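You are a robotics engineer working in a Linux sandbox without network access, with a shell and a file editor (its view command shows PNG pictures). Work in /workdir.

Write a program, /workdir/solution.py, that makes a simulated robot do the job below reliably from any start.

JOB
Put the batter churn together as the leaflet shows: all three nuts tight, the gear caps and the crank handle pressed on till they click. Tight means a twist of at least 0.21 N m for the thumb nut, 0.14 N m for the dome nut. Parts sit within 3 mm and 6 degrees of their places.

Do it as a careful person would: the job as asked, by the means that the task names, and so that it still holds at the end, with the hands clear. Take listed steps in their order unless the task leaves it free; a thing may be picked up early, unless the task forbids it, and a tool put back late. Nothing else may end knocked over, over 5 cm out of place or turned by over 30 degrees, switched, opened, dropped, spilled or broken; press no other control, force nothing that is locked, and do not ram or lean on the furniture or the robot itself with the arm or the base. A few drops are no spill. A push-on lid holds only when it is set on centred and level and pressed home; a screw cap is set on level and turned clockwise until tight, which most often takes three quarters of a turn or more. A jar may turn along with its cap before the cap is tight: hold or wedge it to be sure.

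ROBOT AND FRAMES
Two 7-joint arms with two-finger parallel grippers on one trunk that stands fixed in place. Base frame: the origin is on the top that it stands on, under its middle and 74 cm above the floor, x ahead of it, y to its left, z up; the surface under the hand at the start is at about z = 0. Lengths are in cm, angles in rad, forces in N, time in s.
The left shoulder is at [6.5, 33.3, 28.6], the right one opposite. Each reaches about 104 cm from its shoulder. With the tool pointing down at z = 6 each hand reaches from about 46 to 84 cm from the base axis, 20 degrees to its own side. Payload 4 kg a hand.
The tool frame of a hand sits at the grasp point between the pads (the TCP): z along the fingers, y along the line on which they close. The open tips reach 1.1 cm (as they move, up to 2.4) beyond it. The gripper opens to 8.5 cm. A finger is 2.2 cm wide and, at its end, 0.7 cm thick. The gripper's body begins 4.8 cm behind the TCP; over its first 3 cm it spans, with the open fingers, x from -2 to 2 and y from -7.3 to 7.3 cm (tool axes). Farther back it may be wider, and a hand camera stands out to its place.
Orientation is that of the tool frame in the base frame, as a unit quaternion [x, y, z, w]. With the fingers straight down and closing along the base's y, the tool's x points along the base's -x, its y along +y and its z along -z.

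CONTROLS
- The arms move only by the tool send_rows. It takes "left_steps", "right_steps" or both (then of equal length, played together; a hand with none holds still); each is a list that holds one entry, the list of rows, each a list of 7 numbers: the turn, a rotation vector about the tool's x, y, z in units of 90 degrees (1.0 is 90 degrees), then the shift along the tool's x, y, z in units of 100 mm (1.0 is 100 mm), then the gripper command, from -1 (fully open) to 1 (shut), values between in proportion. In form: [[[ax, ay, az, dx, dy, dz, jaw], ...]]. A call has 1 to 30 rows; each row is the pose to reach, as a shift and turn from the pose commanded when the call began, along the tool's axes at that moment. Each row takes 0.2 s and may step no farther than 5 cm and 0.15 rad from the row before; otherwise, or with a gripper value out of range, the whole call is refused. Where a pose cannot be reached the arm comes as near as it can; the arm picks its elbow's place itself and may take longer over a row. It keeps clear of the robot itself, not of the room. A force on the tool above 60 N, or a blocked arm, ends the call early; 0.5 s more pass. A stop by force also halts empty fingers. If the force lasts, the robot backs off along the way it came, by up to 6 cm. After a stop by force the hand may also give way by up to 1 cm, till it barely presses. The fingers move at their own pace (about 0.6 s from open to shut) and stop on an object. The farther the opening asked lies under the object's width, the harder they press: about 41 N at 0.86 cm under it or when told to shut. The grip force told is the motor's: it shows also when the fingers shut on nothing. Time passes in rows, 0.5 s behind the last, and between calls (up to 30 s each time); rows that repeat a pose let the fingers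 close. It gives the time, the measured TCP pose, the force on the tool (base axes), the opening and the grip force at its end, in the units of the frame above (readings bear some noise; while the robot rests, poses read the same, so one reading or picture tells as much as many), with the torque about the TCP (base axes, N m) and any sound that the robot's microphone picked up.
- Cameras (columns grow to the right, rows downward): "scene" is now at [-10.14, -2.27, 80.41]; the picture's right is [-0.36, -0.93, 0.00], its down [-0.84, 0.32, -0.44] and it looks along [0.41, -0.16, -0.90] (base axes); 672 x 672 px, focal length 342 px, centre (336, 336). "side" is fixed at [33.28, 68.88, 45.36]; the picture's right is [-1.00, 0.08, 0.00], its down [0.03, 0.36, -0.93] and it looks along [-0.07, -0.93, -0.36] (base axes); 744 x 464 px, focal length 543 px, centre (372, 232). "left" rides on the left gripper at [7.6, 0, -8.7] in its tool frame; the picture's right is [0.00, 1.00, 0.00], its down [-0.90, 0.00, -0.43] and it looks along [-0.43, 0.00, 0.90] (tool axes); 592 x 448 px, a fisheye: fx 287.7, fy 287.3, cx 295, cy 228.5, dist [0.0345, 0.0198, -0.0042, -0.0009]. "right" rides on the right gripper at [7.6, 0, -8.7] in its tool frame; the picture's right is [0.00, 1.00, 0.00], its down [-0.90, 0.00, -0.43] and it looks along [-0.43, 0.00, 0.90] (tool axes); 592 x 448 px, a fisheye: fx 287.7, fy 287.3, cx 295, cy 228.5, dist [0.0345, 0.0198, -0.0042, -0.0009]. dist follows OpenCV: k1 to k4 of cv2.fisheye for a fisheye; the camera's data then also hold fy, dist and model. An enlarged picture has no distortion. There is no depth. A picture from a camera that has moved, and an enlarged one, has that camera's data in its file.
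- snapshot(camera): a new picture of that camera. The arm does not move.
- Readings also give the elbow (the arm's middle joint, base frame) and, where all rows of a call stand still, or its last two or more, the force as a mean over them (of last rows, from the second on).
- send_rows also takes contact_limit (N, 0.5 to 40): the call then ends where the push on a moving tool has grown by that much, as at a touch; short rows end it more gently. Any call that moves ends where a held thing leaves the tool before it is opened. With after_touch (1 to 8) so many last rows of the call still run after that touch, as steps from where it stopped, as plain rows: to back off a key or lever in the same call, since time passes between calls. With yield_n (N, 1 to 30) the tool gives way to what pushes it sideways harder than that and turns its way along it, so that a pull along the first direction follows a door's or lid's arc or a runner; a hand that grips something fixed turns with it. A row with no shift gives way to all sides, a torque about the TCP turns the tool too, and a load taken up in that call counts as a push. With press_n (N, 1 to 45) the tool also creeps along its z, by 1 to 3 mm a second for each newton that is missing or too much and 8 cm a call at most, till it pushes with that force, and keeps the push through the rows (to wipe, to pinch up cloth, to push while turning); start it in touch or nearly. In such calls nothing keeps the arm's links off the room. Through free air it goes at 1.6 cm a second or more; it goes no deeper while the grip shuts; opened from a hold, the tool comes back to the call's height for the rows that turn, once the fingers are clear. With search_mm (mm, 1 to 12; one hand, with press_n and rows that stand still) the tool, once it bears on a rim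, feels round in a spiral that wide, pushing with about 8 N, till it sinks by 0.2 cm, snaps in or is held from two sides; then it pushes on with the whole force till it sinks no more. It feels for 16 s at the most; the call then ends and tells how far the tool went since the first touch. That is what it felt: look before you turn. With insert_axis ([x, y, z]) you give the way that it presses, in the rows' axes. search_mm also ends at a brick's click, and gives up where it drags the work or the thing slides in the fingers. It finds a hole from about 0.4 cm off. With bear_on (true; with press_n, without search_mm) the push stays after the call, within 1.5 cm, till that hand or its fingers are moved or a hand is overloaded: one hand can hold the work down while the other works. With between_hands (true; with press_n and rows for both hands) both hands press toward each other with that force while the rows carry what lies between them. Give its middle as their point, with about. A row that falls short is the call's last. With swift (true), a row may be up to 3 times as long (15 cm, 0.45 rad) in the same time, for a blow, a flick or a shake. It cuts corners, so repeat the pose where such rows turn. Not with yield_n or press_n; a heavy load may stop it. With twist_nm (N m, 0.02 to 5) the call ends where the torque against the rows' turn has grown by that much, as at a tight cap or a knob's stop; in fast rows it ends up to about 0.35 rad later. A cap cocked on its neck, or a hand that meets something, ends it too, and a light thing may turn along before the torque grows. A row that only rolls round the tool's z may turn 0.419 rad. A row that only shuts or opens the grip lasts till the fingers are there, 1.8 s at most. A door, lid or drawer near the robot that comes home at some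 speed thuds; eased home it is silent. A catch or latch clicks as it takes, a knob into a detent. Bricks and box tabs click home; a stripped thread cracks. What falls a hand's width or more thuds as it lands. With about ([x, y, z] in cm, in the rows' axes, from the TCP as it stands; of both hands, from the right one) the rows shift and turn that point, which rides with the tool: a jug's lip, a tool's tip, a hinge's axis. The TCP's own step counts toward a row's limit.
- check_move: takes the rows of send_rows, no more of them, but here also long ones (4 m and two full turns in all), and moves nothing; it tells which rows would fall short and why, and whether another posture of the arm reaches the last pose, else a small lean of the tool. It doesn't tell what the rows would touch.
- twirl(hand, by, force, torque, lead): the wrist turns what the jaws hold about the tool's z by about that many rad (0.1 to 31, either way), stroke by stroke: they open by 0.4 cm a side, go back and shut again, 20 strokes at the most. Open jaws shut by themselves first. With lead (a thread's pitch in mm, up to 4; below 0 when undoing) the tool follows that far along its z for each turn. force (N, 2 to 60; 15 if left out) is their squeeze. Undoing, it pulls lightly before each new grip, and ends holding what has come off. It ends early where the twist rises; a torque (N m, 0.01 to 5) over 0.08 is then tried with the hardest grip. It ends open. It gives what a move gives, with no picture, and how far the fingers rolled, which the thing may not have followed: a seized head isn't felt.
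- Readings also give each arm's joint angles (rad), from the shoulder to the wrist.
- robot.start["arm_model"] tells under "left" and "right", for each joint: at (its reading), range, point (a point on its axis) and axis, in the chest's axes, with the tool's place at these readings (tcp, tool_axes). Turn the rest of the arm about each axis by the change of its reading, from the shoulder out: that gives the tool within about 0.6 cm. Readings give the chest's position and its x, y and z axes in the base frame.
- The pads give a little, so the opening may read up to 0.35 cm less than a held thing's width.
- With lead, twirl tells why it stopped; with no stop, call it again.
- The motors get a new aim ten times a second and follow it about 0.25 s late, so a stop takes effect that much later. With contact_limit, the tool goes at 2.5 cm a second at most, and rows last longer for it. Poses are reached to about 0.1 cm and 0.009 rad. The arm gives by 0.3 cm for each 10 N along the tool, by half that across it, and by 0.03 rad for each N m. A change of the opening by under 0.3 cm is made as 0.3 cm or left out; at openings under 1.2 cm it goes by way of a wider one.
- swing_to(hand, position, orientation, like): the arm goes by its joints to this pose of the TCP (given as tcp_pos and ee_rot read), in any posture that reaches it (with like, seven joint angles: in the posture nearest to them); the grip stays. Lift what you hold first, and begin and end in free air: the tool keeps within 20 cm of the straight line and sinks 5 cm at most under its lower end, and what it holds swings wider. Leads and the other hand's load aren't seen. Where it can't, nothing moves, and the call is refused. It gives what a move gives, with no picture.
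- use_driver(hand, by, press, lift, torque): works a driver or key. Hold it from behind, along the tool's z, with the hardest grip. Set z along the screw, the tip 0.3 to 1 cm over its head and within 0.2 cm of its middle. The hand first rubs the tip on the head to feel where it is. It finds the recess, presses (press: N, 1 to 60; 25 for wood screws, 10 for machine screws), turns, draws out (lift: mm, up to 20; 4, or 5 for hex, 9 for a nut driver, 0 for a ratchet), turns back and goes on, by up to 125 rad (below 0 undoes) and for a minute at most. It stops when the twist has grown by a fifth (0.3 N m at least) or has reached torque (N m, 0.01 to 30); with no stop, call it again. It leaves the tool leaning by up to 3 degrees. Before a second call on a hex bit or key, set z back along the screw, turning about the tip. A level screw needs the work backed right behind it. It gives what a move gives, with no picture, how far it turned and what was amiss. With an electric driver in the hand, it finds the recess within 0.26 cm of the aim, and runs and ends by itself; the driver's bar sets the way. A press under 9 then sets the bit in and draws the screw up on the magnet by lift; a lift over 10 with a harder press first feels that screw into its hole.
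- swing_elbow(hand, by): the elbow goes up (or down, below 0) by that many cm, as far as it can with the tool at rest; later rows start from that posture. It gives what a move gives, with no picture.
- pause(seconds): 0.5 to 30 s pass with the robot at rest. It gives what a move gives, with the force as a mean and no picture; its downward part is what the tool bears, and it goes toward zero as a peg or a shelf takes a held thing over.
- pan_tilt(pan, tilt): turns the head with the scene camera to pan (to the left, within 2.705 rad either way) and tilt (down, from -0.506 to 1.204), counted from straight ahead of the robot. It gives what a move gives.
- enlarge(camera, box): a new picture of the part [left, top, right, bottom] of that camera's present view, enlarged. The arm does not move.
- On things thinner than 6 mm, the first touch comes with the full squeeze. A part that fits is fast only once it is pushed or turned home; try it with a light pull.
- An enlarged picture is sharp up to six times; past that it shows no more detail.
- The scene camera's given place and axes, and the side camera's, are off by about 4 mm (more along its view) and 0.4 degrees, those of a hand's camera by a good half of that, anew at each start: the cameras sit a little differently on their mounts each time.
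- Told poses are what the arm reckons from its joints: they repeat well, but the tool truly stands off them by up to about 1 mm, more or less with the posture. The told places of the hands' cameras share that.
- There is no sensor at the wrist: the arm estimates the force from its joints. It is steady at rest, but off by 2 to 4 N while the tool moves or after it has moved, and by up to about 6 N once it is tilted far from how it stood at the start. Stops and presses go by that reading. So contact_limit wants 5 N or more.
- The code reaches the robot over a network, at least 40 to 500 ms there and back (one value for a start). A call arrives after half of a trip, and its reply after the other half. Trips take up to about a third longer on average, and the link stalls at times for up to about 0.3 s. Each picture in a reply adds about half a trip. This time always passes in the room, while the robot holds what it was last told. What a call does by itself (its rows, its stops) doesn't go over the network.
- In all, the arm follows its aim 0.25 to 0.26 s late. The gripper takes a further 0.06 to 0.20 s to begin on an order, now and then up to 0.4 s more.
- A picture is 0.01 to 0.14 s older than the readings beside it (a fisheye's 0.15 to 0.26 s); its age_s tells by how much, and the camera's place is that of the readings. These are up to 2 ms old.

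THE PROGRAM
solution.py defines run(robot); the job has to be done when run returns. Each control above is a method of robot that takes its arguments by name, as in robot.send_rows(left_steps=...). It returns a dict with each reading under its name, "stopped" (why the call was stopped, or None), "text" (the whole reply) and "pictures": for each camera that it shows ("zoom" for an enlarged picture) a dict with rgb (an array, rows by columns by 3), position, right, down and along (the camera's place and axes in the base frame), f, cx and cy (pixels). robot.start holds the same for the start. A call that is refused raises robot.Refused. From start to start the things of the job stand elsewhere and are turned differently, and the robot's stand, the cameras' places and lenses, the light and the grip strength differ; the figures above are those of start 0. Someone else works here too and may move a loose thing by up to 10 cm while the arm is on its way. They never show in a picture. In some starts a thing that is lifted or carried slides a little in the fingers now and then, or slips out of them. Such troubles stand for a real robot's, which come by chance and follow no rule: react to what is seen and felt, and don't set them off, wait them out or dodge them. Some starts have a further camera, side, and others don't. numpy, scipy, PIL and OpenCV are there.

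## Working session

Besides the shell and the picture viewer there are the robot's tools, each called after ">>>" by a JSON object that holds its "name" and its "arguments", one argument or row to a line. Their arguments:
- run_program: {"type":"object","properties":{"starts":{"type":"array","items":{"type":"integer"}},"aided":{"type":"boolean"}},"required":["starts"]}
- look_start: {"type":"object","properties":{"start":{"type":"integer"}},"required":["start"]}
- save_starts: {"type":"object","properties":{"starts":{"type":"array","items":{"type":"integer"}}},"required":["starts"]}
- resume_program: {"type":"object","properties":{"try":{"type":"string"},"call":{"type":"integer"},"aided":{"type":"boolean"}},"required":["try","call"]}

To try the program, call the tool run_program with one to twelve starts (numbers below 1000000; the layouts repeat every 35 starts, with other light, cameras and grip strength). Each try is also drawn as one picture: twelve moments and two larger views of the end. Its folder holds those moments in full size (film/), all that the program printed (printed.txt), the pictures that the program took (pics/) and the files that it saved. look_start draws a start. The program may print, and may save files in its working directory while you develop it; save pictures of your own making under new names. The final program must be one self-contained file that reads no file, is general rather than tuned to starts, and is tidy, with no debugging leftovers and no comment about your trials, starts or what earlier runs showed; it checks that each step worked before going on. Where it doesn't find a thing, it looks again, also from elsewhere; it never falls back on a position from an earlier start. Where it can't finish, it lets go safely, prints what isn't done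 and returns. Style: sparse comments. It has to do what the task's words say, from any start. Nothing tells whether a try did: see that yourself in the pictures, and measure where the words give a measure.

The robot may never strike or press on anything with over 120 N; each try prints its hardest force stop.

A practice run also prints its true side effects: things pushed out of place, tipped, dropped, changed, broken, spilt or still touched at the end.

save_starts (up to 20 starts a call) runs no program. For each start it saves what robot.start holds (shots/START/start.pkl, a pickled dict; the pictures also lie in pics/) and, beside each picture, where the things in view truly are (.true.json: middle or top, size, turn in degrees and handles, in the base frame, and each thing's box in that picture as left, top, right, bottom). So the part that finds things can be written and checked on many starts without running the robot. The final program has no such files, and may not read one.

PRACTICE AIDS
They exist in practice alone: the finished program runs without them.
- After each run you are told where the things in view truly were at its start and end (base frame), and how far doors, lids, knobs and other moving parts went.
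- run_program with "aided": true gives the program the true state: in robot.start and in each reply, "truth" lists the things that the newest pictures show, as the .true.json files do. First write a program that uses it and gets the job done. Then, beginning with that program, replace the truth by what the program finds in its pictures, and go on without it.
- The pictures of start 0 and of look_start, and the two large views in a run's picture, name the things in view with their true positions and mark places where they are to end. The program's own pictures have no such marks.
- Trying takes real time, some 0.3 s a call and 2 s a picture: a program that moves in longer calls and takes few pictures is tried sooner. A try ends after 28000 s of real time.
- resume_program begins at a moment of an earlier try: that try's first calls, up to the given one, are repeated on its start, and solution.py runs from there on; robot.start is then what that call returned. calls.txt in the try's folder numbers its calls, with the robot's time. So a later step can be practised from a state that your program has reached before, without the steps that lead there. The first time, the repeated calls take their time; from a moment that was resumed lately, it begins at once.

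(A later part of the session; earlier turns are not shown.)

>>> {"name": "run_program", "arguments": {
  "starts": [20,21,22,23,24,25,26,27,28,29]
}}

```text
start 20: the program ran to its end; ended at 2242 s after 874 calls; force stops 0; side effects: none; picture: runs/034_start20/film.png
truly, at the start (base frame, cm): churn foot middle [30.9, -19.7, 6.3], turned -102.0 degrees; steel mixing bowl middle [40.3, 8.8, 3.8], turned -95.0 degrees; churn bridge middle [16.3, 8.7, 4.5], turned 88.0 degrees; wire beater middle [49.9, -70.4, 1.6], turned -105.0 degrees; bowl wiper middle [43.8, -55.3, 5.3], turned -87.0 degrees; small gear middle [24.4, -39.0, 1.3], turned -90.0 degrees; wire beater middle [47.3, -21.4, 1.8], turned 5.0 degrees; bowl wiper middle [44.0, -60.8, 5.3], turned -87.0 degrees; small gear middle [24.4, -44.6, 1.3], turned -90.0 degrees; large gear middle [32.6, -50.5, 2.7], turned -90.0 degrees; crank arm middle [30.3, -59.4, 1.7], turned -90.0 degrees; gear cap middle [29.7, -39.0, 1.1], turned -90.0 degrees; thumb nut middle [24.3, -50.2, 1.0], turned -90.0 degrees; gear cap middle [29.7, -44.0, 1.1], turned -90.0 degrees; thumb nut middle [24.3, -56.0, 1.0], turned -90.0 degrees; crank handle middle [24.3, -61.6, 2.2], turned -90.0 degrees
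truly, at the end (base frame, cm): churn foot middle [30.9, -19.7, 6.3], turned -102.0 degrees; steel mixing bowl middle [31.0, -19.8, 5.2], turned -132.0 degrees; churn bridge middle [31.0, -19.8, 13.9], turned 78.0 degrees; wire beater middle [31.7, -16.5, 8.5], turned -102.0 degrees; bowl wiper middle [29.6, -26.0, 8.9], turned 78.0 degrees; small gear middle [30.3, -23.1, 13.0], turned 8.0 degrees; wire beater middle [30.3, -23.2, 8.5], turned -172.0 degrees; bowl wiper middle [32.2, -13.6, 8.9], turned 78.0 degrees; small gear middle [31.7, -16.5, 13.0], turned -12.0 degrees; large gear middle [30.9, -19.8, 14.4], turned -103.0 degrees; crank arm middle [31.5, -17.2, 16.7], turned 77.0 degrees; gear cap middle [31.7, -16.5, 14.6], turned -31.0 degrees; thumb nut middle [28.8, -30.3, 12.0], turned -82.0 degrees; gear cap middle [30.3, -23.2, 14.6], turned -112.0 degrees; thumb nut middle [33.1, -9.1, 12.0], turned -21.0 degrees; crank handle middle [32.2, -14.0, 18.1], turned 14.0 degrees
Setting right: the bridge is not where it was.
Setting right: the bridge has slipped out of the fingers.
Setting right: the bridge has slipped out of the fingers.
The churn is assembled.

start 21: the program ran to its end; ended at 2173 s after 782 calls; force stops 0; side effects: none; picture: runs/034_start21/film.png
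truly, at the start (base frame, cm): churn foot middle [35.5, 9.0, 6.3], turned -91.0 degrees; steel mixing bowl middle [41.9, 35.2, 3.8], turned -89.0 degrees; churn bridge middle [27.6, 37.6, 5.3], turned -85.0 degrees; wire beater middle [49.0, 7.2, 1.8], turned -162.0 degrees; bowl wiper middle [42.4, -23.8, 5.3], turned -83.0 degrees; small gear middle [21.5, -12.0, 1.3], turned -104.0 degrees; wire beater middle [18.1, 3.3, 1.8], turned 121.0 degrees; bowl wiper middle [43.0, -29.3, 5.3], turned -83.0 degrees; small gear middle [20.1, -17.4, 1.3], turned -104.0 degrees; large gear middle [26.7, -25.2, 2.7], turned -104.0 degrees; crank arm middle [22.3, -33.2, 1.7], turned -104.0 degrees; gear cap middle [26.6, -13.3, 1.1], turned -104.0 degrees; thumb nut middle [18.7, -22.9, 1.0], turned -104.0 degrees; gear cap middle [25.4, -18.1, 1.1], turned -104.0 degrees; thumb nut middle [17.3, -28.5, 1.0], turned -104.0 degrees; crank handle middle [15.9, -33.9, 2.2], turned -104.0 degrees
truly, at the end (base frame, cm): churn foot middle [35.5, 9.0, 6.3], turned -91.0 degrees; steel mixing bowl middle [35.4, 9.0, 5.2], turned -166.0 degrees; churn bridge middle [35.4, 9.0, 13.9], turned -91.0 degrees; wire beater middle [35.4, 12.4, 8.5], turned 0.0 degrees; bowl wiper middle [35.5, 15.3, 8.9], turned -90.0 degrees; small gear middle [35.4, 5.5, 13.0], turned -1.0 degrees; wire beater middle [35.4, 5.6, 8.5], turned 179.0 degrees; bowl wiper middle [35.3, 2.6, 8.9], turned 89.0 degrees; small gear middle [35.4, 12.4, 13.0], turned 180.0 degrees; large gear middle [35.4, 9.0, 14.4], turned -1.0 degrees; crank arm middle [35.3, 6.4, 16.7], turned -92.0 degrees; gear cap middle [35.4, 5.6, 14.6], turned -126.0 degrees; thumb nut middle [35.6, 19.8, 12.0], turned -115.0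 degrees; gear cap middle [35.4, 12.4, 14.6], turned -60.0 degrees; thumb nut middle [35.3, -1.8, 12.0], turned 32.0 degrees; crank handle middle [35.2, 3.0, 18.1], turned -58.0 degrees
Setting right: the bowl is not where it was.
Setting right: the thumb nut cannot be brought over its place.
The churn is assembled.

start 22: the program ran to its end; ended at 2312 s after 796 calls; force stops 0; side effects: none; picture: runs/034_start22/film.png
truly, at the start (base frame, cm): churn foot middle [33.9, 9.3, 6.3], turned -92.0 degrees; steel mixing bowl middle [44.1, 47.5, 3.8], turned 56.0 degrees; churn bridge middle [18.2, 38.1, 5.3], turned -74.0 degrees; wire beater middle [16.1, -7.0, 1.6], turned 176.0 degrees; bowl wiper middle [47.4, -22.0, 5.3], turned -86.0 degrees; small gear middle [27.6, -10.0, 1.3], turned -90.0 degrees; wire beater middle [21.8, -41.1, 1.6], turned 31.0 degrees; bowl wiper middle [47.8, -27.5, 5.3], turned -86.0 degrees; small gear middle [27.6, -15.6, 1.3], turned -90.0 degrees; large gear middle [35.9, -21.5, 2.7], turned -90.0 degrees; crank arm middle [33.6, -30.4, 1.7], turned -90.0 degrees; gear cap middle [32.9, -10.0, 1.1], turned -90.0 degrees; thumb nut middle [27.6, -21.2, 1.0], turned -90.0 degrees; gear cap middle [32.9, -15.0, 1.1], turned -90.0 degrees; thumb nut middle [27.6, -27.0, 1.0], turned -90.0 degrees; crank handle middle [27.6, -32.6, 2.2], turned -90.0 degrees
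truly, at the end (base frame, cm): churn foot middle [33.9, 9.3, 6.3], turned -92.0 degrees; steel mixing bowl middle [33.9, 9.4, 5.2], turned -25.0 degrees; churn bridge middle [33.9, 9.3, 13.9], turned -92.0 degrees; wire beater middle [34.1, 12.7, 8.5], turned -3.0 degrees; bowl wiper middle [34.1, 15.7, 8.9], turned -93.0 degrees; small gear middle [33.8, 5.9, 13.0], turned -91.0 degrees; wire beater middle [33.8, 5.9, 8.5], turned -90.0 degrees; bowl wiper middle [33.8, 3.0, 8.9], turned -92.0 degrees; small gear middle [34.1, 12.7, 13.0], turned -3.0 degrees; large gear middle [34.0, 9.3, 14.4], turned -3.0 degrees; crank arm middle [33.9, 6.7, 16.7], turned -93.0 degrees; gear cap middle [33.8, 5.9, 14.6], turned -83.0 degrees; thumb nut middle [34.3, 20.1, 12.0], turned -132.0 degrees; gear cap middle [34.1, 12.7, 14.6], turned -93.0 degrees; thumb nut middle [33.5, -1.5, 12.0], turned -117.0 degrees; crank handle middle [33.7, 3.4, 18.1], turned -29.0 degrees
Setting right: the large gear has slipped out of the fingers.
The churn is assembled.

start 23: the program ran to its end; ended at 3340 s after 1005 calls; force stops 0; side effects: none; picture: runs/034_start23/film.png
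truly, at the start (base frame, cm): churn foot middle [28.4, -5.5, 6.3], turned -90.0 degrees; steel mixing bowl middle [38.2, 20.3, 3.8], turned -89.0 degrees; churn bridge middle [11.0, 18.2, 4.0], turned -10.0 degrees; wire beater middle [52.5, -33.5, 1.6], turned 46.0 degrees; bowl wiper middle [41.4, -39.0, 5.3], turned -90.0 degrees; small gear middle [18.0, -30.3, 1.3], turned -78.0 degrees; wire beater middle [41.1, -15.0, 1.8], turned -95.0 degrees; bowl wiper middle [41.4, -44.5, 5.3], turned -90.0 degrees; small gear middle [19.2, -35.8, 1.3], turned -78.0 degrees; large gear middle [28.5, -39.9, 2.7], turned -78.0 degrees; crank arm middle [28.1, -49.1, 1.7], turned -78.0 degrees; gear cap middle [23.2, -29.2, 1.1], turned -78.0 degrees; thumb nut middle [20.3, -41.3, 1.0], turned -78.0 degrees; gear cap middle [24.2, -34.1, 1.1], turned -78.0 degrees; thumb nut middle [21.5, -47.0, 1.0], turned -78.0 degrees; crank handle middle [22.7, -52.4, 2.2], turned -78.0 degrees
truly, at the end (base frame, cm): churn foot middle [28.4, -5.5, 6.3], turned -90.0 degrees; steel mixing bowl middle [28.5, -5.4, 5.2], turned -77.0 degrees; churn bridge middle [28.4, -5.5, 13.9], turned -90.0 degrees; wire beater middle [24.8, -7.7, 11.9], turned 43.0 degrees; bowl wiper middle [28.5, -11.8, 8.9], turned 90.0 degrees; small gear middle [18.0, -30.3, 1.3], turned -78.0 degrees; wire beater middle [28.4, -2.2, 8.5], turned 0.0 degrees; bowl wiper middle [28.4, 0.8, 8.9], turned 90.0 degrees; small gear middle [19.2, -35.8, 1.3], turned -78.0 degrees; large gear middle [28.5, -39.9, 2.7], turned -78.0 degrees; crank arm middle [28.1, -49.1, 1.7], turned -78.0 degrees; gear cap middle [23.2, -29.2, 1.1], turned -78.0 degrees; thumb nut middle [28.4, -16.3, 12.0], turned -39.0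 degrees; gear cap middle [24.2, -34.1, 1.1], turned -78.0 degrees; thumb nut middle [28.4, 5.3, 12.0], turned -11.0 degrees; crank handle middle [22.7, -52.4, 2.2], turned -78.0 degrees
Setting right: the beater has shifted in the fingers.
Setting right: the beater has slipped out of the fingers.
Setting right: no beater is to be seen.
Setting right: the beater is not where it was.
Setting right: no beater is to be seen.
Setting right: the beater is not where it was.
Setting right: the beater is not where it was.
Setting right: no beater is to be seen.
Setting right: the beater is not where it was.
Setting right: no beater is to be seen.
Setting right: no beater is to be seen.
Setting right: no beater is to be seen.
Stopped, as it went wrong 12 times. Not done: beaters, small gears, gear caps, large gear, crank arm, dome nut, crank handle.

start 24: the program ran to its end; ended at 1943 s after 756 calls; force stops 0; side effects: none; picture: runs/034_start24/film.png
truly, at the start (base frame, cm): churn foot middle [31.3, -19.4, 6.3], turned -90.0 degrees; steel mixing bowl middle [41.3, 10.4, 3.8], turned -89.0 degrees; churn bridge middle [21.1, 18.9, 4.5], turned -111.0 degrees; wire beater middle [44.9, -26.2, 1.8], turned 138.0 degrees; bowl wiper middle [47.9, -54.9, 5.3], turned -85.0 degrees; small gear middle [24.1, -40.7, 1.3], turned -84.0 degrees; wire beater middle [11.4, -58.7, 1.6], turned -166.0 degrees; bowl wiper middle [48.5, -60.3, 5.3], turned -85.0 degrees; small gear middle [24.8, -46.2, 1.3], turned -84.0 degrees; large gear middle [33.7, -51.2, 2.7], turned -84.0 degrees; crank arm middle [32.4, -60.3, 1.7], turned -84.0 degrees; gear cap middle [29.4, -40.1, 1.1], turned -84.0 degrees; thumb nut middle [25.4, -51.8, 1.0], turned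 -84.0 degrees; gear cap middle [30.0, -45.1, 1.1], turned -84.0 degrees; thumb nut middle [26.1, -57.6, 1.0], turned -84.0 degrees; crank handle middle [26.7, -63.1, 2.2], turned -84.0 degrees
truly, at the end (base frame, cm): churn foot middle [31.3, -19.4, 6.3], turned -90.0 degrees; steel mixing bowl middle [31.3, -19.3, 5.2], turned -139.0 degrees; churn bridge middle [31.3, -19.4, 13.9], turned 91.0 degrees; wire beater middle [31.4, -22.8, 8.5], turned 76.0 degrees; bowl wiper middle [31.3, -13.0, 8.9], turned 91.0 degrees; small gear middle [31.3, -22.8, 13.0], turned -104.0 degrees; wire beater middle [31.3, -16.0, 8.5], turned -44.0 degrees; bowl wiper middle [31.4, -25.7, 8.9], turned 90.0 degrees; small gear middle [31.4, -16.0, 13.0], turned 47.0 degrees; large gear middle [31.3, -19.4, 14.4], turned -90.0 degrees; crank arm middle [31.3, -16.7, 16.7], turned 89.0 degrees; gear cap middle [31.4, -22.8, 14.6], turned -124.0 degrees; thumb nut middle [31.4, -30.2, 12.0], turned -58.0 degrees; thumb nut middle [31.2, -8.6, 12.0], turned -26.0 degrees; crank handle middle [31.4, -13.4, 18.1], turned 49.0 degrees; dome nut middle [31.3, -19.4, 17.8], turned -36.0 degrees
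The churn is assembled.

start 25: the program ran to its end; ended at 1875 s after 719 calls; force stops 0; side effects: none; picture: runs/034_start25/film.png
truly, at the start (base frame, cm): churn foot middle [24.2, 16.4, 6.3], turned 95.0 degrees; steel mixing bowl middle [38.9, 53.8, 3.8], turned -86.0 degrees; churn bridge middle [13.0, 50.0, 4.1], turned 141.0 degrees; wire beater middle [32.8, -37.8, 1.6], turned -116.0 degrees; bowl wiper middle [41.1, -14.1, 5.3], turned -95.0 degrees; small gear middle [21.2, -6.3, 1.3], turned -104.0 degrees; wire beater middle [40.5, 25.2, 1.8], turned 41.0 degrees; bowl wiper middle [40.6, -19.6, 5.3], turned -95.0 degrees; small gear middle [19.9, -11.7, 1.3], turned -104.0 degrees; large gear middle [26.6, -19.4, 2.7], turned -104.0 degrees; crank arm middle [22.2, -27.5, 1.7], turned -104.0 degrees; gear cap middle [26.4, -7.5, 1.1], turned -104.0 degrees; thumb nut middle [18.6, -17.2, 1.0], turned -104.0 degrees; gear cap middle [25.2, -12.4, 1.1], turned -104.0 degrees; thumb nut middle [17.2, -22.8, 1.0], turned -104.0 degrees; crank handle middle [15.9, -28.2, 2.2], turned -104.0 degrees
truly, at the end (base frame, cm): churn foot middle [24.2, 16.4, 6.3], turned 95.0 degrees; steel mixing bowl middle [24.2, 16.4, 5.2], turned -175.0 degrees; churn bridge middle [24.1, 16.3, 13.9], turned 95.0 degrees; wire beater middle [23.8, 19.8, 8.5], turned -173.0 degrees; bowl wiper middle [23.5, 22.6, 8.9], turned -85.0 degrees; small gear middle [24.4, 12.9, 13.0], turned -53.0 degrees; wire beater middle [24.4, 12.9, 8.5], turned -143.0 degrees; bowl wiper middle [24.7, 10.0, 8.9], turned -85.0 degrees; small gear middle [23.8, 19.7, 13.0], turned -83.0 degrees; large gear middle [24.2, 16.3, 14.4], turned -85.0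 degrees; crank arm middle [24.4, 13.6, 16.7], turned -85.0 degrees; gear cap middle [23.8, 19.8, 14.6], turned -66.0 degrees; thumb nut middle [23.2, 27.1, 12.0], turned 173.0 degrees; gear cap middle [24.4, 12.9, 14.6], turned -35.0 degrees; thumb nut middle [25.1, 5.6, 12.0], turned -124.0 degrees; crank handle middle [24.7, 10.3, 18.1], turned -82.0 degrees
Setting right: the crank handle is not where it was.
The churn is assembled.

start 26: the program ran to its end; ended at 91 s after 19 calls; force stops 0; side effects: none; picture: runs/034_start26/film.png
truly, at the start (base frame, cm): churn foot middle [10.5, 11.1, 6.3], turned -46.0 degrees; steel mixing bowl middle [-17.4, 38.8, 3.8], turned 48.0 degrees; churn bridge middle [-21.9, 8.2, 4.0], turned 64.0 degrees; wire beater middle [50.4, -25.4, 1.6], turned -80.0 degrees; bowl wiper middle [42.6, -4.0, 5.3], turned -39.0 degrees; small gear middle [18.9, -7.6, 1.3], turned -50.0 degrees; wire beater middle [58.7, -5.3, 1.6], turned 149.0 degrees; bowl wiper middle [46.8, -7.5, 5.3], turned -39.0 degrees; small gear middle [22.5, -11.8, 1.3], turned -50.0 degrees; large gear middle [32.7, -11.0, 2.7], turned -50.0 degrees; crank arm middle [36.7, -19.3, 1.7], turned -50.0 degrees; gear cap middle [23.0, -4.2, 1.1], turned -50.0 degrees; thumb nut middle [26.2, -16.1, 1.0], turned -50.0 degrees; gear cap middle [26.2, -8.0, 1.1], turned -50.0 degrees; thumb nut middle [29.9, -20.5, 1.0], turned -50.0 degrees; crank handle middle [33.5, -24.8, 2.2], turned -50.0 degrees
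truly, at the end (base frame, cm): churn foot middle [10.5, 11.1, 6.3], turned -46.0 degrees; steel mixing bowl middle [-17.4, 38.8, 3.8], turned 48.0 degrees; churn bridge middle [-21.9, 8.2, 4.0], turned 64.0 degrees; wire beater middle [50.4, -25.4, 1.6], turned -80.0 degrees; bowl wiper middle [42.6, -4.0, 5.3], turned -39.0 degrees; small gear middle [18.9, -7.6, 1.3], turned -50.0 degrees; wire beater middle [58.7, -5.3, 1.6], turned 149.0 degrees; bowl wiper middle [46.8, -7.5, 5.3], turned -39.0 degrees; small gear middle [22.5, -11.8, 1.3], turned -50.0 degrees; large gear middle [32.7, -11.0, 2.7], turned -50.0 degrees; crank arm middle [36.7, -19.3, 1.7], turned -50.0 degrees; gear cap middle [23.0, -4.2, 1.1], turned -50.0 degrees; thumb nut middle [26.2, -16.1, 1.0], turned -50.0 degrees; gear cap middle [26.2, -8.0, 1.1], turned -50.0 degrees; thumb nut middle [29.9, -20.5, 1.0], turned -50.0 degrees; crank handle middle [33.5, -24.8, 2.2], turned -50.0 degrees
Setting right: the arm was stopped on its way.
Setting right: the arm was stopped on its way.
Setting right: the arm was stopped on its way.
Setting right: there is no free way for the arm.
Setting right: the arm was stopped on its way.
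Stopped, as the arm was stopped on its way. Not done: foot, bowl, bridge, thumb nuts, wipers, beaters, small gears, gear caps, large gear, crank arm, dome nut, crank handle.
Setting right: the arm was stopped on its way.
The hands could not be parked.

start 27: the program ran to its end; ended at 2182 s after 753 calls; force stops 0; side effects: none; picture: runs/034_start27/film.png
truly, at the start (base frame, cm): churn foot middle [34.6, 3.8, 6.3], turned -90.0 degrees; steel mixing bowl middle [50.6, 36.3, 3.8], turned 145.0 degrees; churn bridge middle [9.3, 17.6, 4.0], turned -16.0 degrees; wire beater middle [46.8, -15.6, 1.6], turned -71.0 degrees; bowl wiper middle [46.2, -36.6, 5.3], turned -90.0 degrees; small gear middle [27.6, -20.0, 1.3], turned -90.0 degrees; wire beater middle [11.4, -17.6, 1.6], turned -126.0 degrees; bowl wiper middle [46.1, -42.1, 5.3], turned -90.0 degrees; small gear middle [27.6, -25.6, 1.3], turned -90.0 degrees; large gear middle [35.9, -31.5, 2.7], turned -90.0 degrees; crank arm middle [33.6, -40.4, 1.7], turned -90.0 degrees; gear cap middle [32.9, -20.0, 1.1], turned -90.0 degrees; thumb nut middle [27.6, -31.2, 1.0], turned -90.0 degrees; gear cap middle [32.9, -25.0, 1.1], turned -90.0 degrees; thumb nut middle [27.6, -37.0, 1.0], turned -90.0 degrees; crank handle middle [27.6, -42.6, 2.2], turned -90.0 degrees
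truly, at the end (base frame, cm): churn foot middle [34.6, 3.8, 6.3], turned -90.0 degrees; steel mixing bowl middle [34.5, 3.8, 5.2], turned 96.0 degrees; churn bridge middle [34.5, 3.7, 13.9], turned -90.0 degrees; wire beater middle [34.6, 7.1, 8.5], turned -1.0 degrees; bowl wiper middle [34.6, -2.6, 8.9], turned 90.0 degrees; small gear middle [34.6, 0.2, 13.0], turned -110.0 degrees; wire beater middle [34.6, 0.3, 8.5], turned -21.0 degrees; bowl wiper middle [34.5, 10.0, 8.9], turned 92.0 degrees; small gear middle [34.6, 7.1, 13.0], turned 179.0 degrees; large gear middle [34.5, 3.8, 14.4], turned 0.0 degrees; crank arm middle [34.5, 6.4, 16.7], turned 90.0 degrees; gear cap middle [34.6, 0.3, 14.6], turned -127.0 degrees; thumb nut middle [34.5, 14.6, 12.0], turned 4.0 degrees; gear cap middle [34.6, 7.1, 14.6], turned -59.0 degrees; thumb nut middle [34.6, -7.0, 12.0], turned -55.0 degrees; crank handle middle [34.5, 9.7, 18.1], turned 113.0 degrees
The churn is assembled.

start 28: the program ran to its end; ended at 2256 s after 738 calls; force stops 0; side effects: none; picture: runs/034_start28/film.png
truly, at the start (base frame, cm): churn foot middle [41.6, 9.3, 6.3], turned -94.0 degrees; steel mixing bowl middle [42.1, 38.4, 3.8], turned 6.0 degrees; churn bridge middle [20.3, 25.6, 4.8], turned 91.0 degrees; wire beater middle [20.2, 4.7, 1.8], turned 82.0 degrees; bowl wiper middle [38.8, -26.6, 5.3], turned -96.0 degrees; small gear middle [17.7, -8.3, 1.3], turned -89.0 degrees; wire beater middle [53.2, -32.4, 1.6], turned 78.0 degrees; bowl wiper middle [38.2, -32.0, 5.3], turned -96.0 degrees; small gear middle [17.7, -13.9, 1.3], turned -89.0 degrees; large gear middle [26.1, -19.7, 2.7], turned -89.0 degrees; crank arm middle [24.0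, -28.6, 1.7], turned -89.0 degrees; gear cap middle [22.9, -8.2, 1.1], turned -89.0 degrees; thumb nut middle [17.8, -19.5, 1.0], turned -89.0 degrees; gear cap middle [23.0, -13.2, 1.1], turned -89.0 degrees; thumb nut middle [17.9, -25.3, 1.0], turned -89.0 degrees; crank handle middle [18.0, -30.9, 2.2], turned -89.0 degrees
truly, at the end (base frame, cm): churn foot middle [41.6, 9.4, 6.3], turned -94.0 degrees; steel mixing bowl middle [41.5, 9.4, 5.2], turned -58.0 degrees; churn bridge middle [41.6, 9.4, 13.9], turned 86.0 degrees; wire beater middle [41.9, 12.8, 8.5], turned 103.0 degrees; bowl wiper middle [42.0, 15.7, 8.9], turned -95.0 degrees; small gear middle [41.4, 6.0, 13.0], turned -140.0 degrees; wire beater middle [41.4, 6.0, 8.5], turned -139.0 degrees; bowl wiper middle [41.3, 3.1, 8.9], turned -94.0 degrees; small gear middle [41.9, 12.8, 13.0], turned -167.0 degrees; large gear middle [41.6, 9.4, 14.4], turned -4.0 degrees; crank arm middle [41.4, 6.7, 16.7], turned -94.0 degrees; gear cap middle [41.4, 6.0, 14.6], turned 14.0 degrees; thumb nut middle [42.3, 20.1, 12.0], turned -90.0 degrees; gear cap middle [41.9, 12.8, 14.6], turned -95.0 degrees; thumb nut middle [40.9, -1.4, 12.0], turned -118.0 degrees; crank handle middle [41.2, 3.5, 18.1], turned -31.0 degrees
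Setting right: the gear cap is not where it was.
The churn is assembled.

start 29: the program ran to its end; ended at 2144 s after 818 calls; force stops 0; side effects: mx stand tipped; picture: runs/034_start29/film.png
truly, at the start (base frame, cm): churn foot middle [30.4, -13.6, 6.3], turned -70.0 degrees; steel mixing bowl middle [41.6, 18.9, 3.8], turned 178.0 degrees; churn bridge middle [11.1, 11.5, 4.5], turned 174.0 degrees; wire beater middle [63.4, -50.5, 1.6], turned -50.0 degrees; bowl wiper middle [46.4, -49.0, 5.3], turned -90.0 degrees; small gear middle [28.2, -34.8, 1.3], turned -95.0 degrees; wire beater middle [56.8, -42.3, 1.8], turned -101.0 degrees; bowl wiper middle [46.4, -54.5, 5.3], turned -90.0 degrees; small gear middle [27.6, -40.4, 1.3], turned -95.0 degrees; large gear middle [35.3, -47.1, 2.7], turned -95.0 degrees; crank arm middle [32.2, -55.7, 1.7], turned -95.0 degrees; gear cap middle [33.4, -35.3, 1.1], turned -95.0 degrees; thumb nut middle [27.1, -46.0, 1.0], turned -95.0 degrees; gear cap middle [33.0, -40.3, 1.1], turned -95.0 degrees; thumb nut middle [26.5, -51.7, 1.0], turned -95.0 degrees; crank handle middle [26.0, -57.3, 2.2], turned -95.0 degrees
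truly, at the end (base frame, cm): churn foot middle [30.4, -13.6, 6.3], turned -70.0 degrees; steel mixing bowl middle [30.3, -13.6, 5.2], turned 130.0 degrees; churn bridge middle [30.4, -13.6, 13.9], turned 110.0 degrees; wire beater middle [31.6, -16.9, 8.5], turned 155.0 degrees; bowl wiper middle [28.2, -7.7, 8.9], turned 110.0 degrees; small gear middle [29.2, -10.5, 13.0], turned -71.0 degrees; wire beater middle [29.3, -10.5, 8.5], turned -70.0 degrees; bowl wiper middle [32.7, -19.6, 8.9], turned 110.0 degrees; small gear middle [31.5, -16.8, 13.0], turned -115.0 degrees; large gear middle [30.4, -13.6, 14.4], turned -71.0 degrees; crank arm middle [29.5, -11.1, 16.7], turned 109.0 degrees; gear cap middle [31.6, -16.9, 14.6], turned -93.0 degrees; thumb nut middle [26.7, -3.5, 12.0], turned -37.0 degrees; gear cap middle [29.3, -10.5, 14.6], turned -63.0 degrees; thumb nut middle [34.1, -23.7, 12.0], turned -46.0 degrees; crank handle middle [28.4, -8.0, 18.1], turned 20.0 degrees
Setting right: the bridge is not where it was.
Setting right: the beater has something in the way of the fingers.
Setting right: the hand has run into something.
The churn is assembled.
```

>>> {"name": "look_start", "arguments": {
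  "start": 26
}}

```text
time_s: 0.0
left_tcp_pos: [36.39, 25.74, 30.13]
left_ee_rot: [0.001, 1.0, 0.0, 0.001]
left_force: [0.0, 0.0, 0.0]
left_ft_torque: [0.0, 0.0, 0.0]
left_grip_width: 8.51
left_gripper_force: 0.1
left_joint angles: [-1.773, -0.609, -1.271, 1.824, -0.579, 1.529, -2.55]
left_elbow: [9.99, 8.7, 62.69]
right_tcp_pos: [43.19, -33.09, 30.11]
right_ee_rot: [0.001, 1.0, 0.001, 0.001]
right_force: [0.0, 0.0, 0.0]
right_ft_torque: [0.0, 0.0, 0.0]
right_grip_width: 8.51
right_gripper_force: 0.0
right_joint angles: [-0.942, 0.677, -1.634, 1.667, 0.675, 1.532, 2.403]
right_elbow: [20.2, -54.61, 61.8]
chest position: [0.02, -0.0, 28.58]
chest axes: [[1.0, 0.0, 0.0], [0.0, 1.0, 0.0], [0.0, 0.0, 1.0]]
pictures: runs/035_start26/pics/000_scene.png, runs/035_start26/pics/000_right.png, runs/035_start26/pics/000_left.png, runs/035_start26/pics/000_side.png
```

View /workdir/runs/034_start26/film.png

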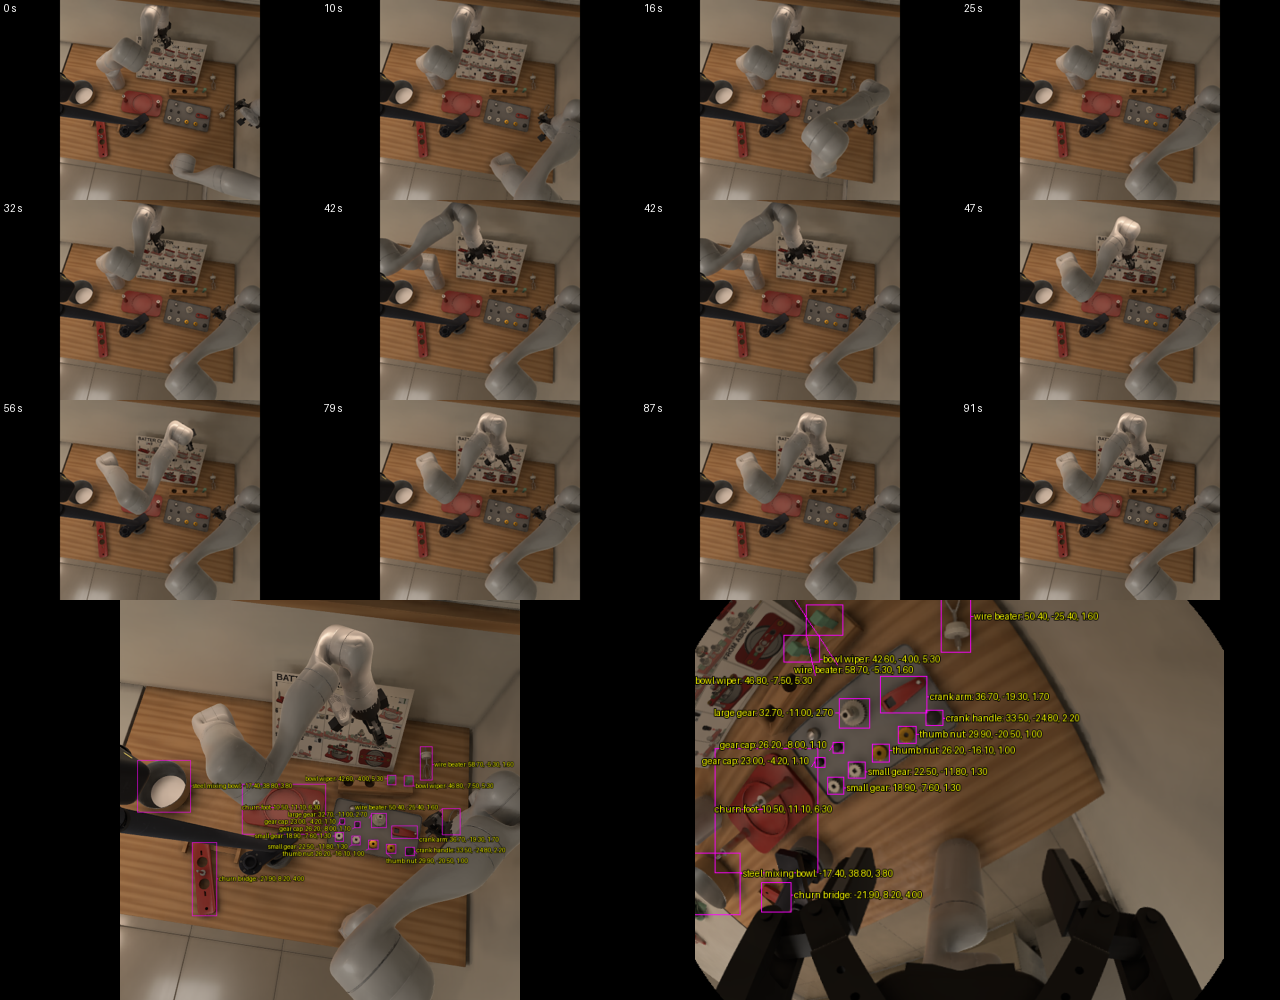

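```bash
cd /workdir; cat runs/034_start26/calls.txt | cut -c1-200; ls runs/034_start26 runs/034_start26/pics; cat pm.py
```

```text
1 2.4 s swing_elbow
2 4.9 s send_rows
3 10.1 s send_rows
4 15.6 s swing_to
5 20.5 s swing_to
6 25.3 s swing_to
7 28.6 s swing_to
8 31.6 s swing_to
9 36.4 s swing_to
10 41.6 s swing_to
11 46.7 s swing_to
12 55.7 s swing_to
13 58.0 s swing_to
14 59.8 s swing_to
15 78.9 s swing_to
16 82.8 s swing_to
17 86.7 s swing_to
18 89.2 s swing_to
19 91.0 s swing_to
runs/034_start26:
calls.txt
film
film.png
pics
printed.txt
solution.py

runs/034_start26/pics:
000_left.json
000_left.png
000_right.json
000_right.png
000_scene.json
000_scene.png
000_side.json
000_side.png
import sys,glob,cv2,numpy as np
from PIL import Image
run,cols,w=sys.argv[1],int(sys.argv[2]),int(sys.argv[3]); ims=[]
a,b=map(int,sys.argv[4].split('-'))
for f in sorted(glob.glob(f'/workdir/runs/{run}/pics/*.png'),key=lambda f:int(f.split('/')[-1].split('_')[0])):
    n=int(f.split('/')[-1].split('_')[0])
    if a<=n<=b:
        m=np.clip(np.array(Image.open(f).convert('RGB'))*1.4,0,255).astype(np.uint8); c=np.zeros((w,w,3),np.uint8); k=w/max(m.shape[:2]); m=cv2.resize(m,None,fx=k,fy=k,interpolation=cv2.INTER_AREA)[:w,:w]; c[:m.shape[0],:m.shape[1]]=m
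        cv2.putText(c,str(n),(3,16),0,0.55,(0,255,0),2); ims.append(c)
W=np.zeros((w*((len(ims)+cols-1)//cols),w*cols,3),np.uint8)
for i,m in enumerate(ims): W[i//cols*w:i//cols*w+w,i%cols*w:i%cols*w+w]=m
Image.fromarray(W).save('/workdir/pics/m.png')
```

```bash
cd /workdir; ls; wc -l src/*.py solution.py; ls runs | tail -30; cat runs/034_start29/printed.txt; echo ----; cat runs/034_start23/printed.txt
```

```text
__pycache__
beaters.pkl
build.sh
d1.py
d2.py
d3.py
d4.py
d5.py
d6.py
e1.py
e10.py
e11.py
e12.py
e13.py
e14.py
e15.py
e16.py
e17.py
e2.py
e3.py
e4.py
e5.py
e6.py
e7.py
e8.py
e9.py
ed.py
ev.sh
ex.sh
final_v1.py
final_v2.py
fl.sh
g1.py
g10.py
g11.py
g12.py
g13.py
g14.py
g15.py
g2.py
g3.py
g4.py
g5.py
g6.py
g7.py
g8.py
g9.py
h1.py
lg.sh
lib.py
m1.py
m2.py
m3.py
mont.py
o1.py
o1.txt
o2.py
o2.txt
o3.py
off.py
p1.py
p10.py
p2.py
p3.py
p4.py
p5.py
p6.py
p7.py
p8.py
p9.py
pics
pm.py
q1.py
q2.py
q3.py
q4.py
q5.py
q6.py
q7.py
q8.py
q9.py
r1.py
r10.py
r11.py
r2.py
r3.py
r4.py
r5.py
r6.py
r7.py
r8.py
r9.py
runs
s1.py
s2.py
s3.py
s4.py
s5.py
s6.py
s7.py
shots
solution.py
src
src_bak1
src_bak2
src_bak3
src_bak4
src_bak5
src_bak6
src_bak7
src_bak8
src_bak9
start0
strip.py
t1.py
tr.py
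v1.py
x_wind.py
   109 src/a_geometry.py
   337 src/b_shapes.py
   276 src/c_vision.py
   204 src/d_arm.py
   400 src/e_world.py
   137 src/f_plan.py
   163 src/g_robot.py
   471 src/h_job.py
   205 src/i_run.py
    18 src/x_chaos.py
    40 src/x_drop.py
    39 src/x_job.py
    39 src/x_job0.py
    76 src/x_lib.py
     9 src/x_test.py
    97 src/z_debug.py
  2273 solution.py
  4893 total
030_start148
030_start156
030_start157
030_start65
030_start67
030_start68
030_start69
031_start157
032_start176
032_start179
032_start181
032_start182
032_start184
032_start185
032_start187
032_start188
032_start193
032_start194
033_start179
034_start20
034_start21
034_start22
034_start23
034_start24
034_start25
034_start26
034_start27
034_start28
034_start29
035_start26
Setting right: the bridge is not where it was.
Setting right: the beater has something in the way of the fingers.
Setting right: the hand has run into something.
The churn is assembled.
----
Setting right: the beater has shifted in the fingers.
Setting right: the beater has slipped out of the fingers.
Setting right: no beater is to be seen.
Setting right: the beater is not where it was.
Setting right: no beater is to be seen.
Setting right: the beater is not where it was.
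Setting right: the beater is not where it was.
Setting right: no beater is to be seen.
Setting right: the beater is not where it was.
Setting right: no beater is to be seen.
Setting right: no beater is to be seen.
Setting right: no beater is to be seen.
Stopped, as it went wrong 12 times. Not done: beaters, small gears, gear caps, large gear, crank arm, dome nut, crank handle.
```

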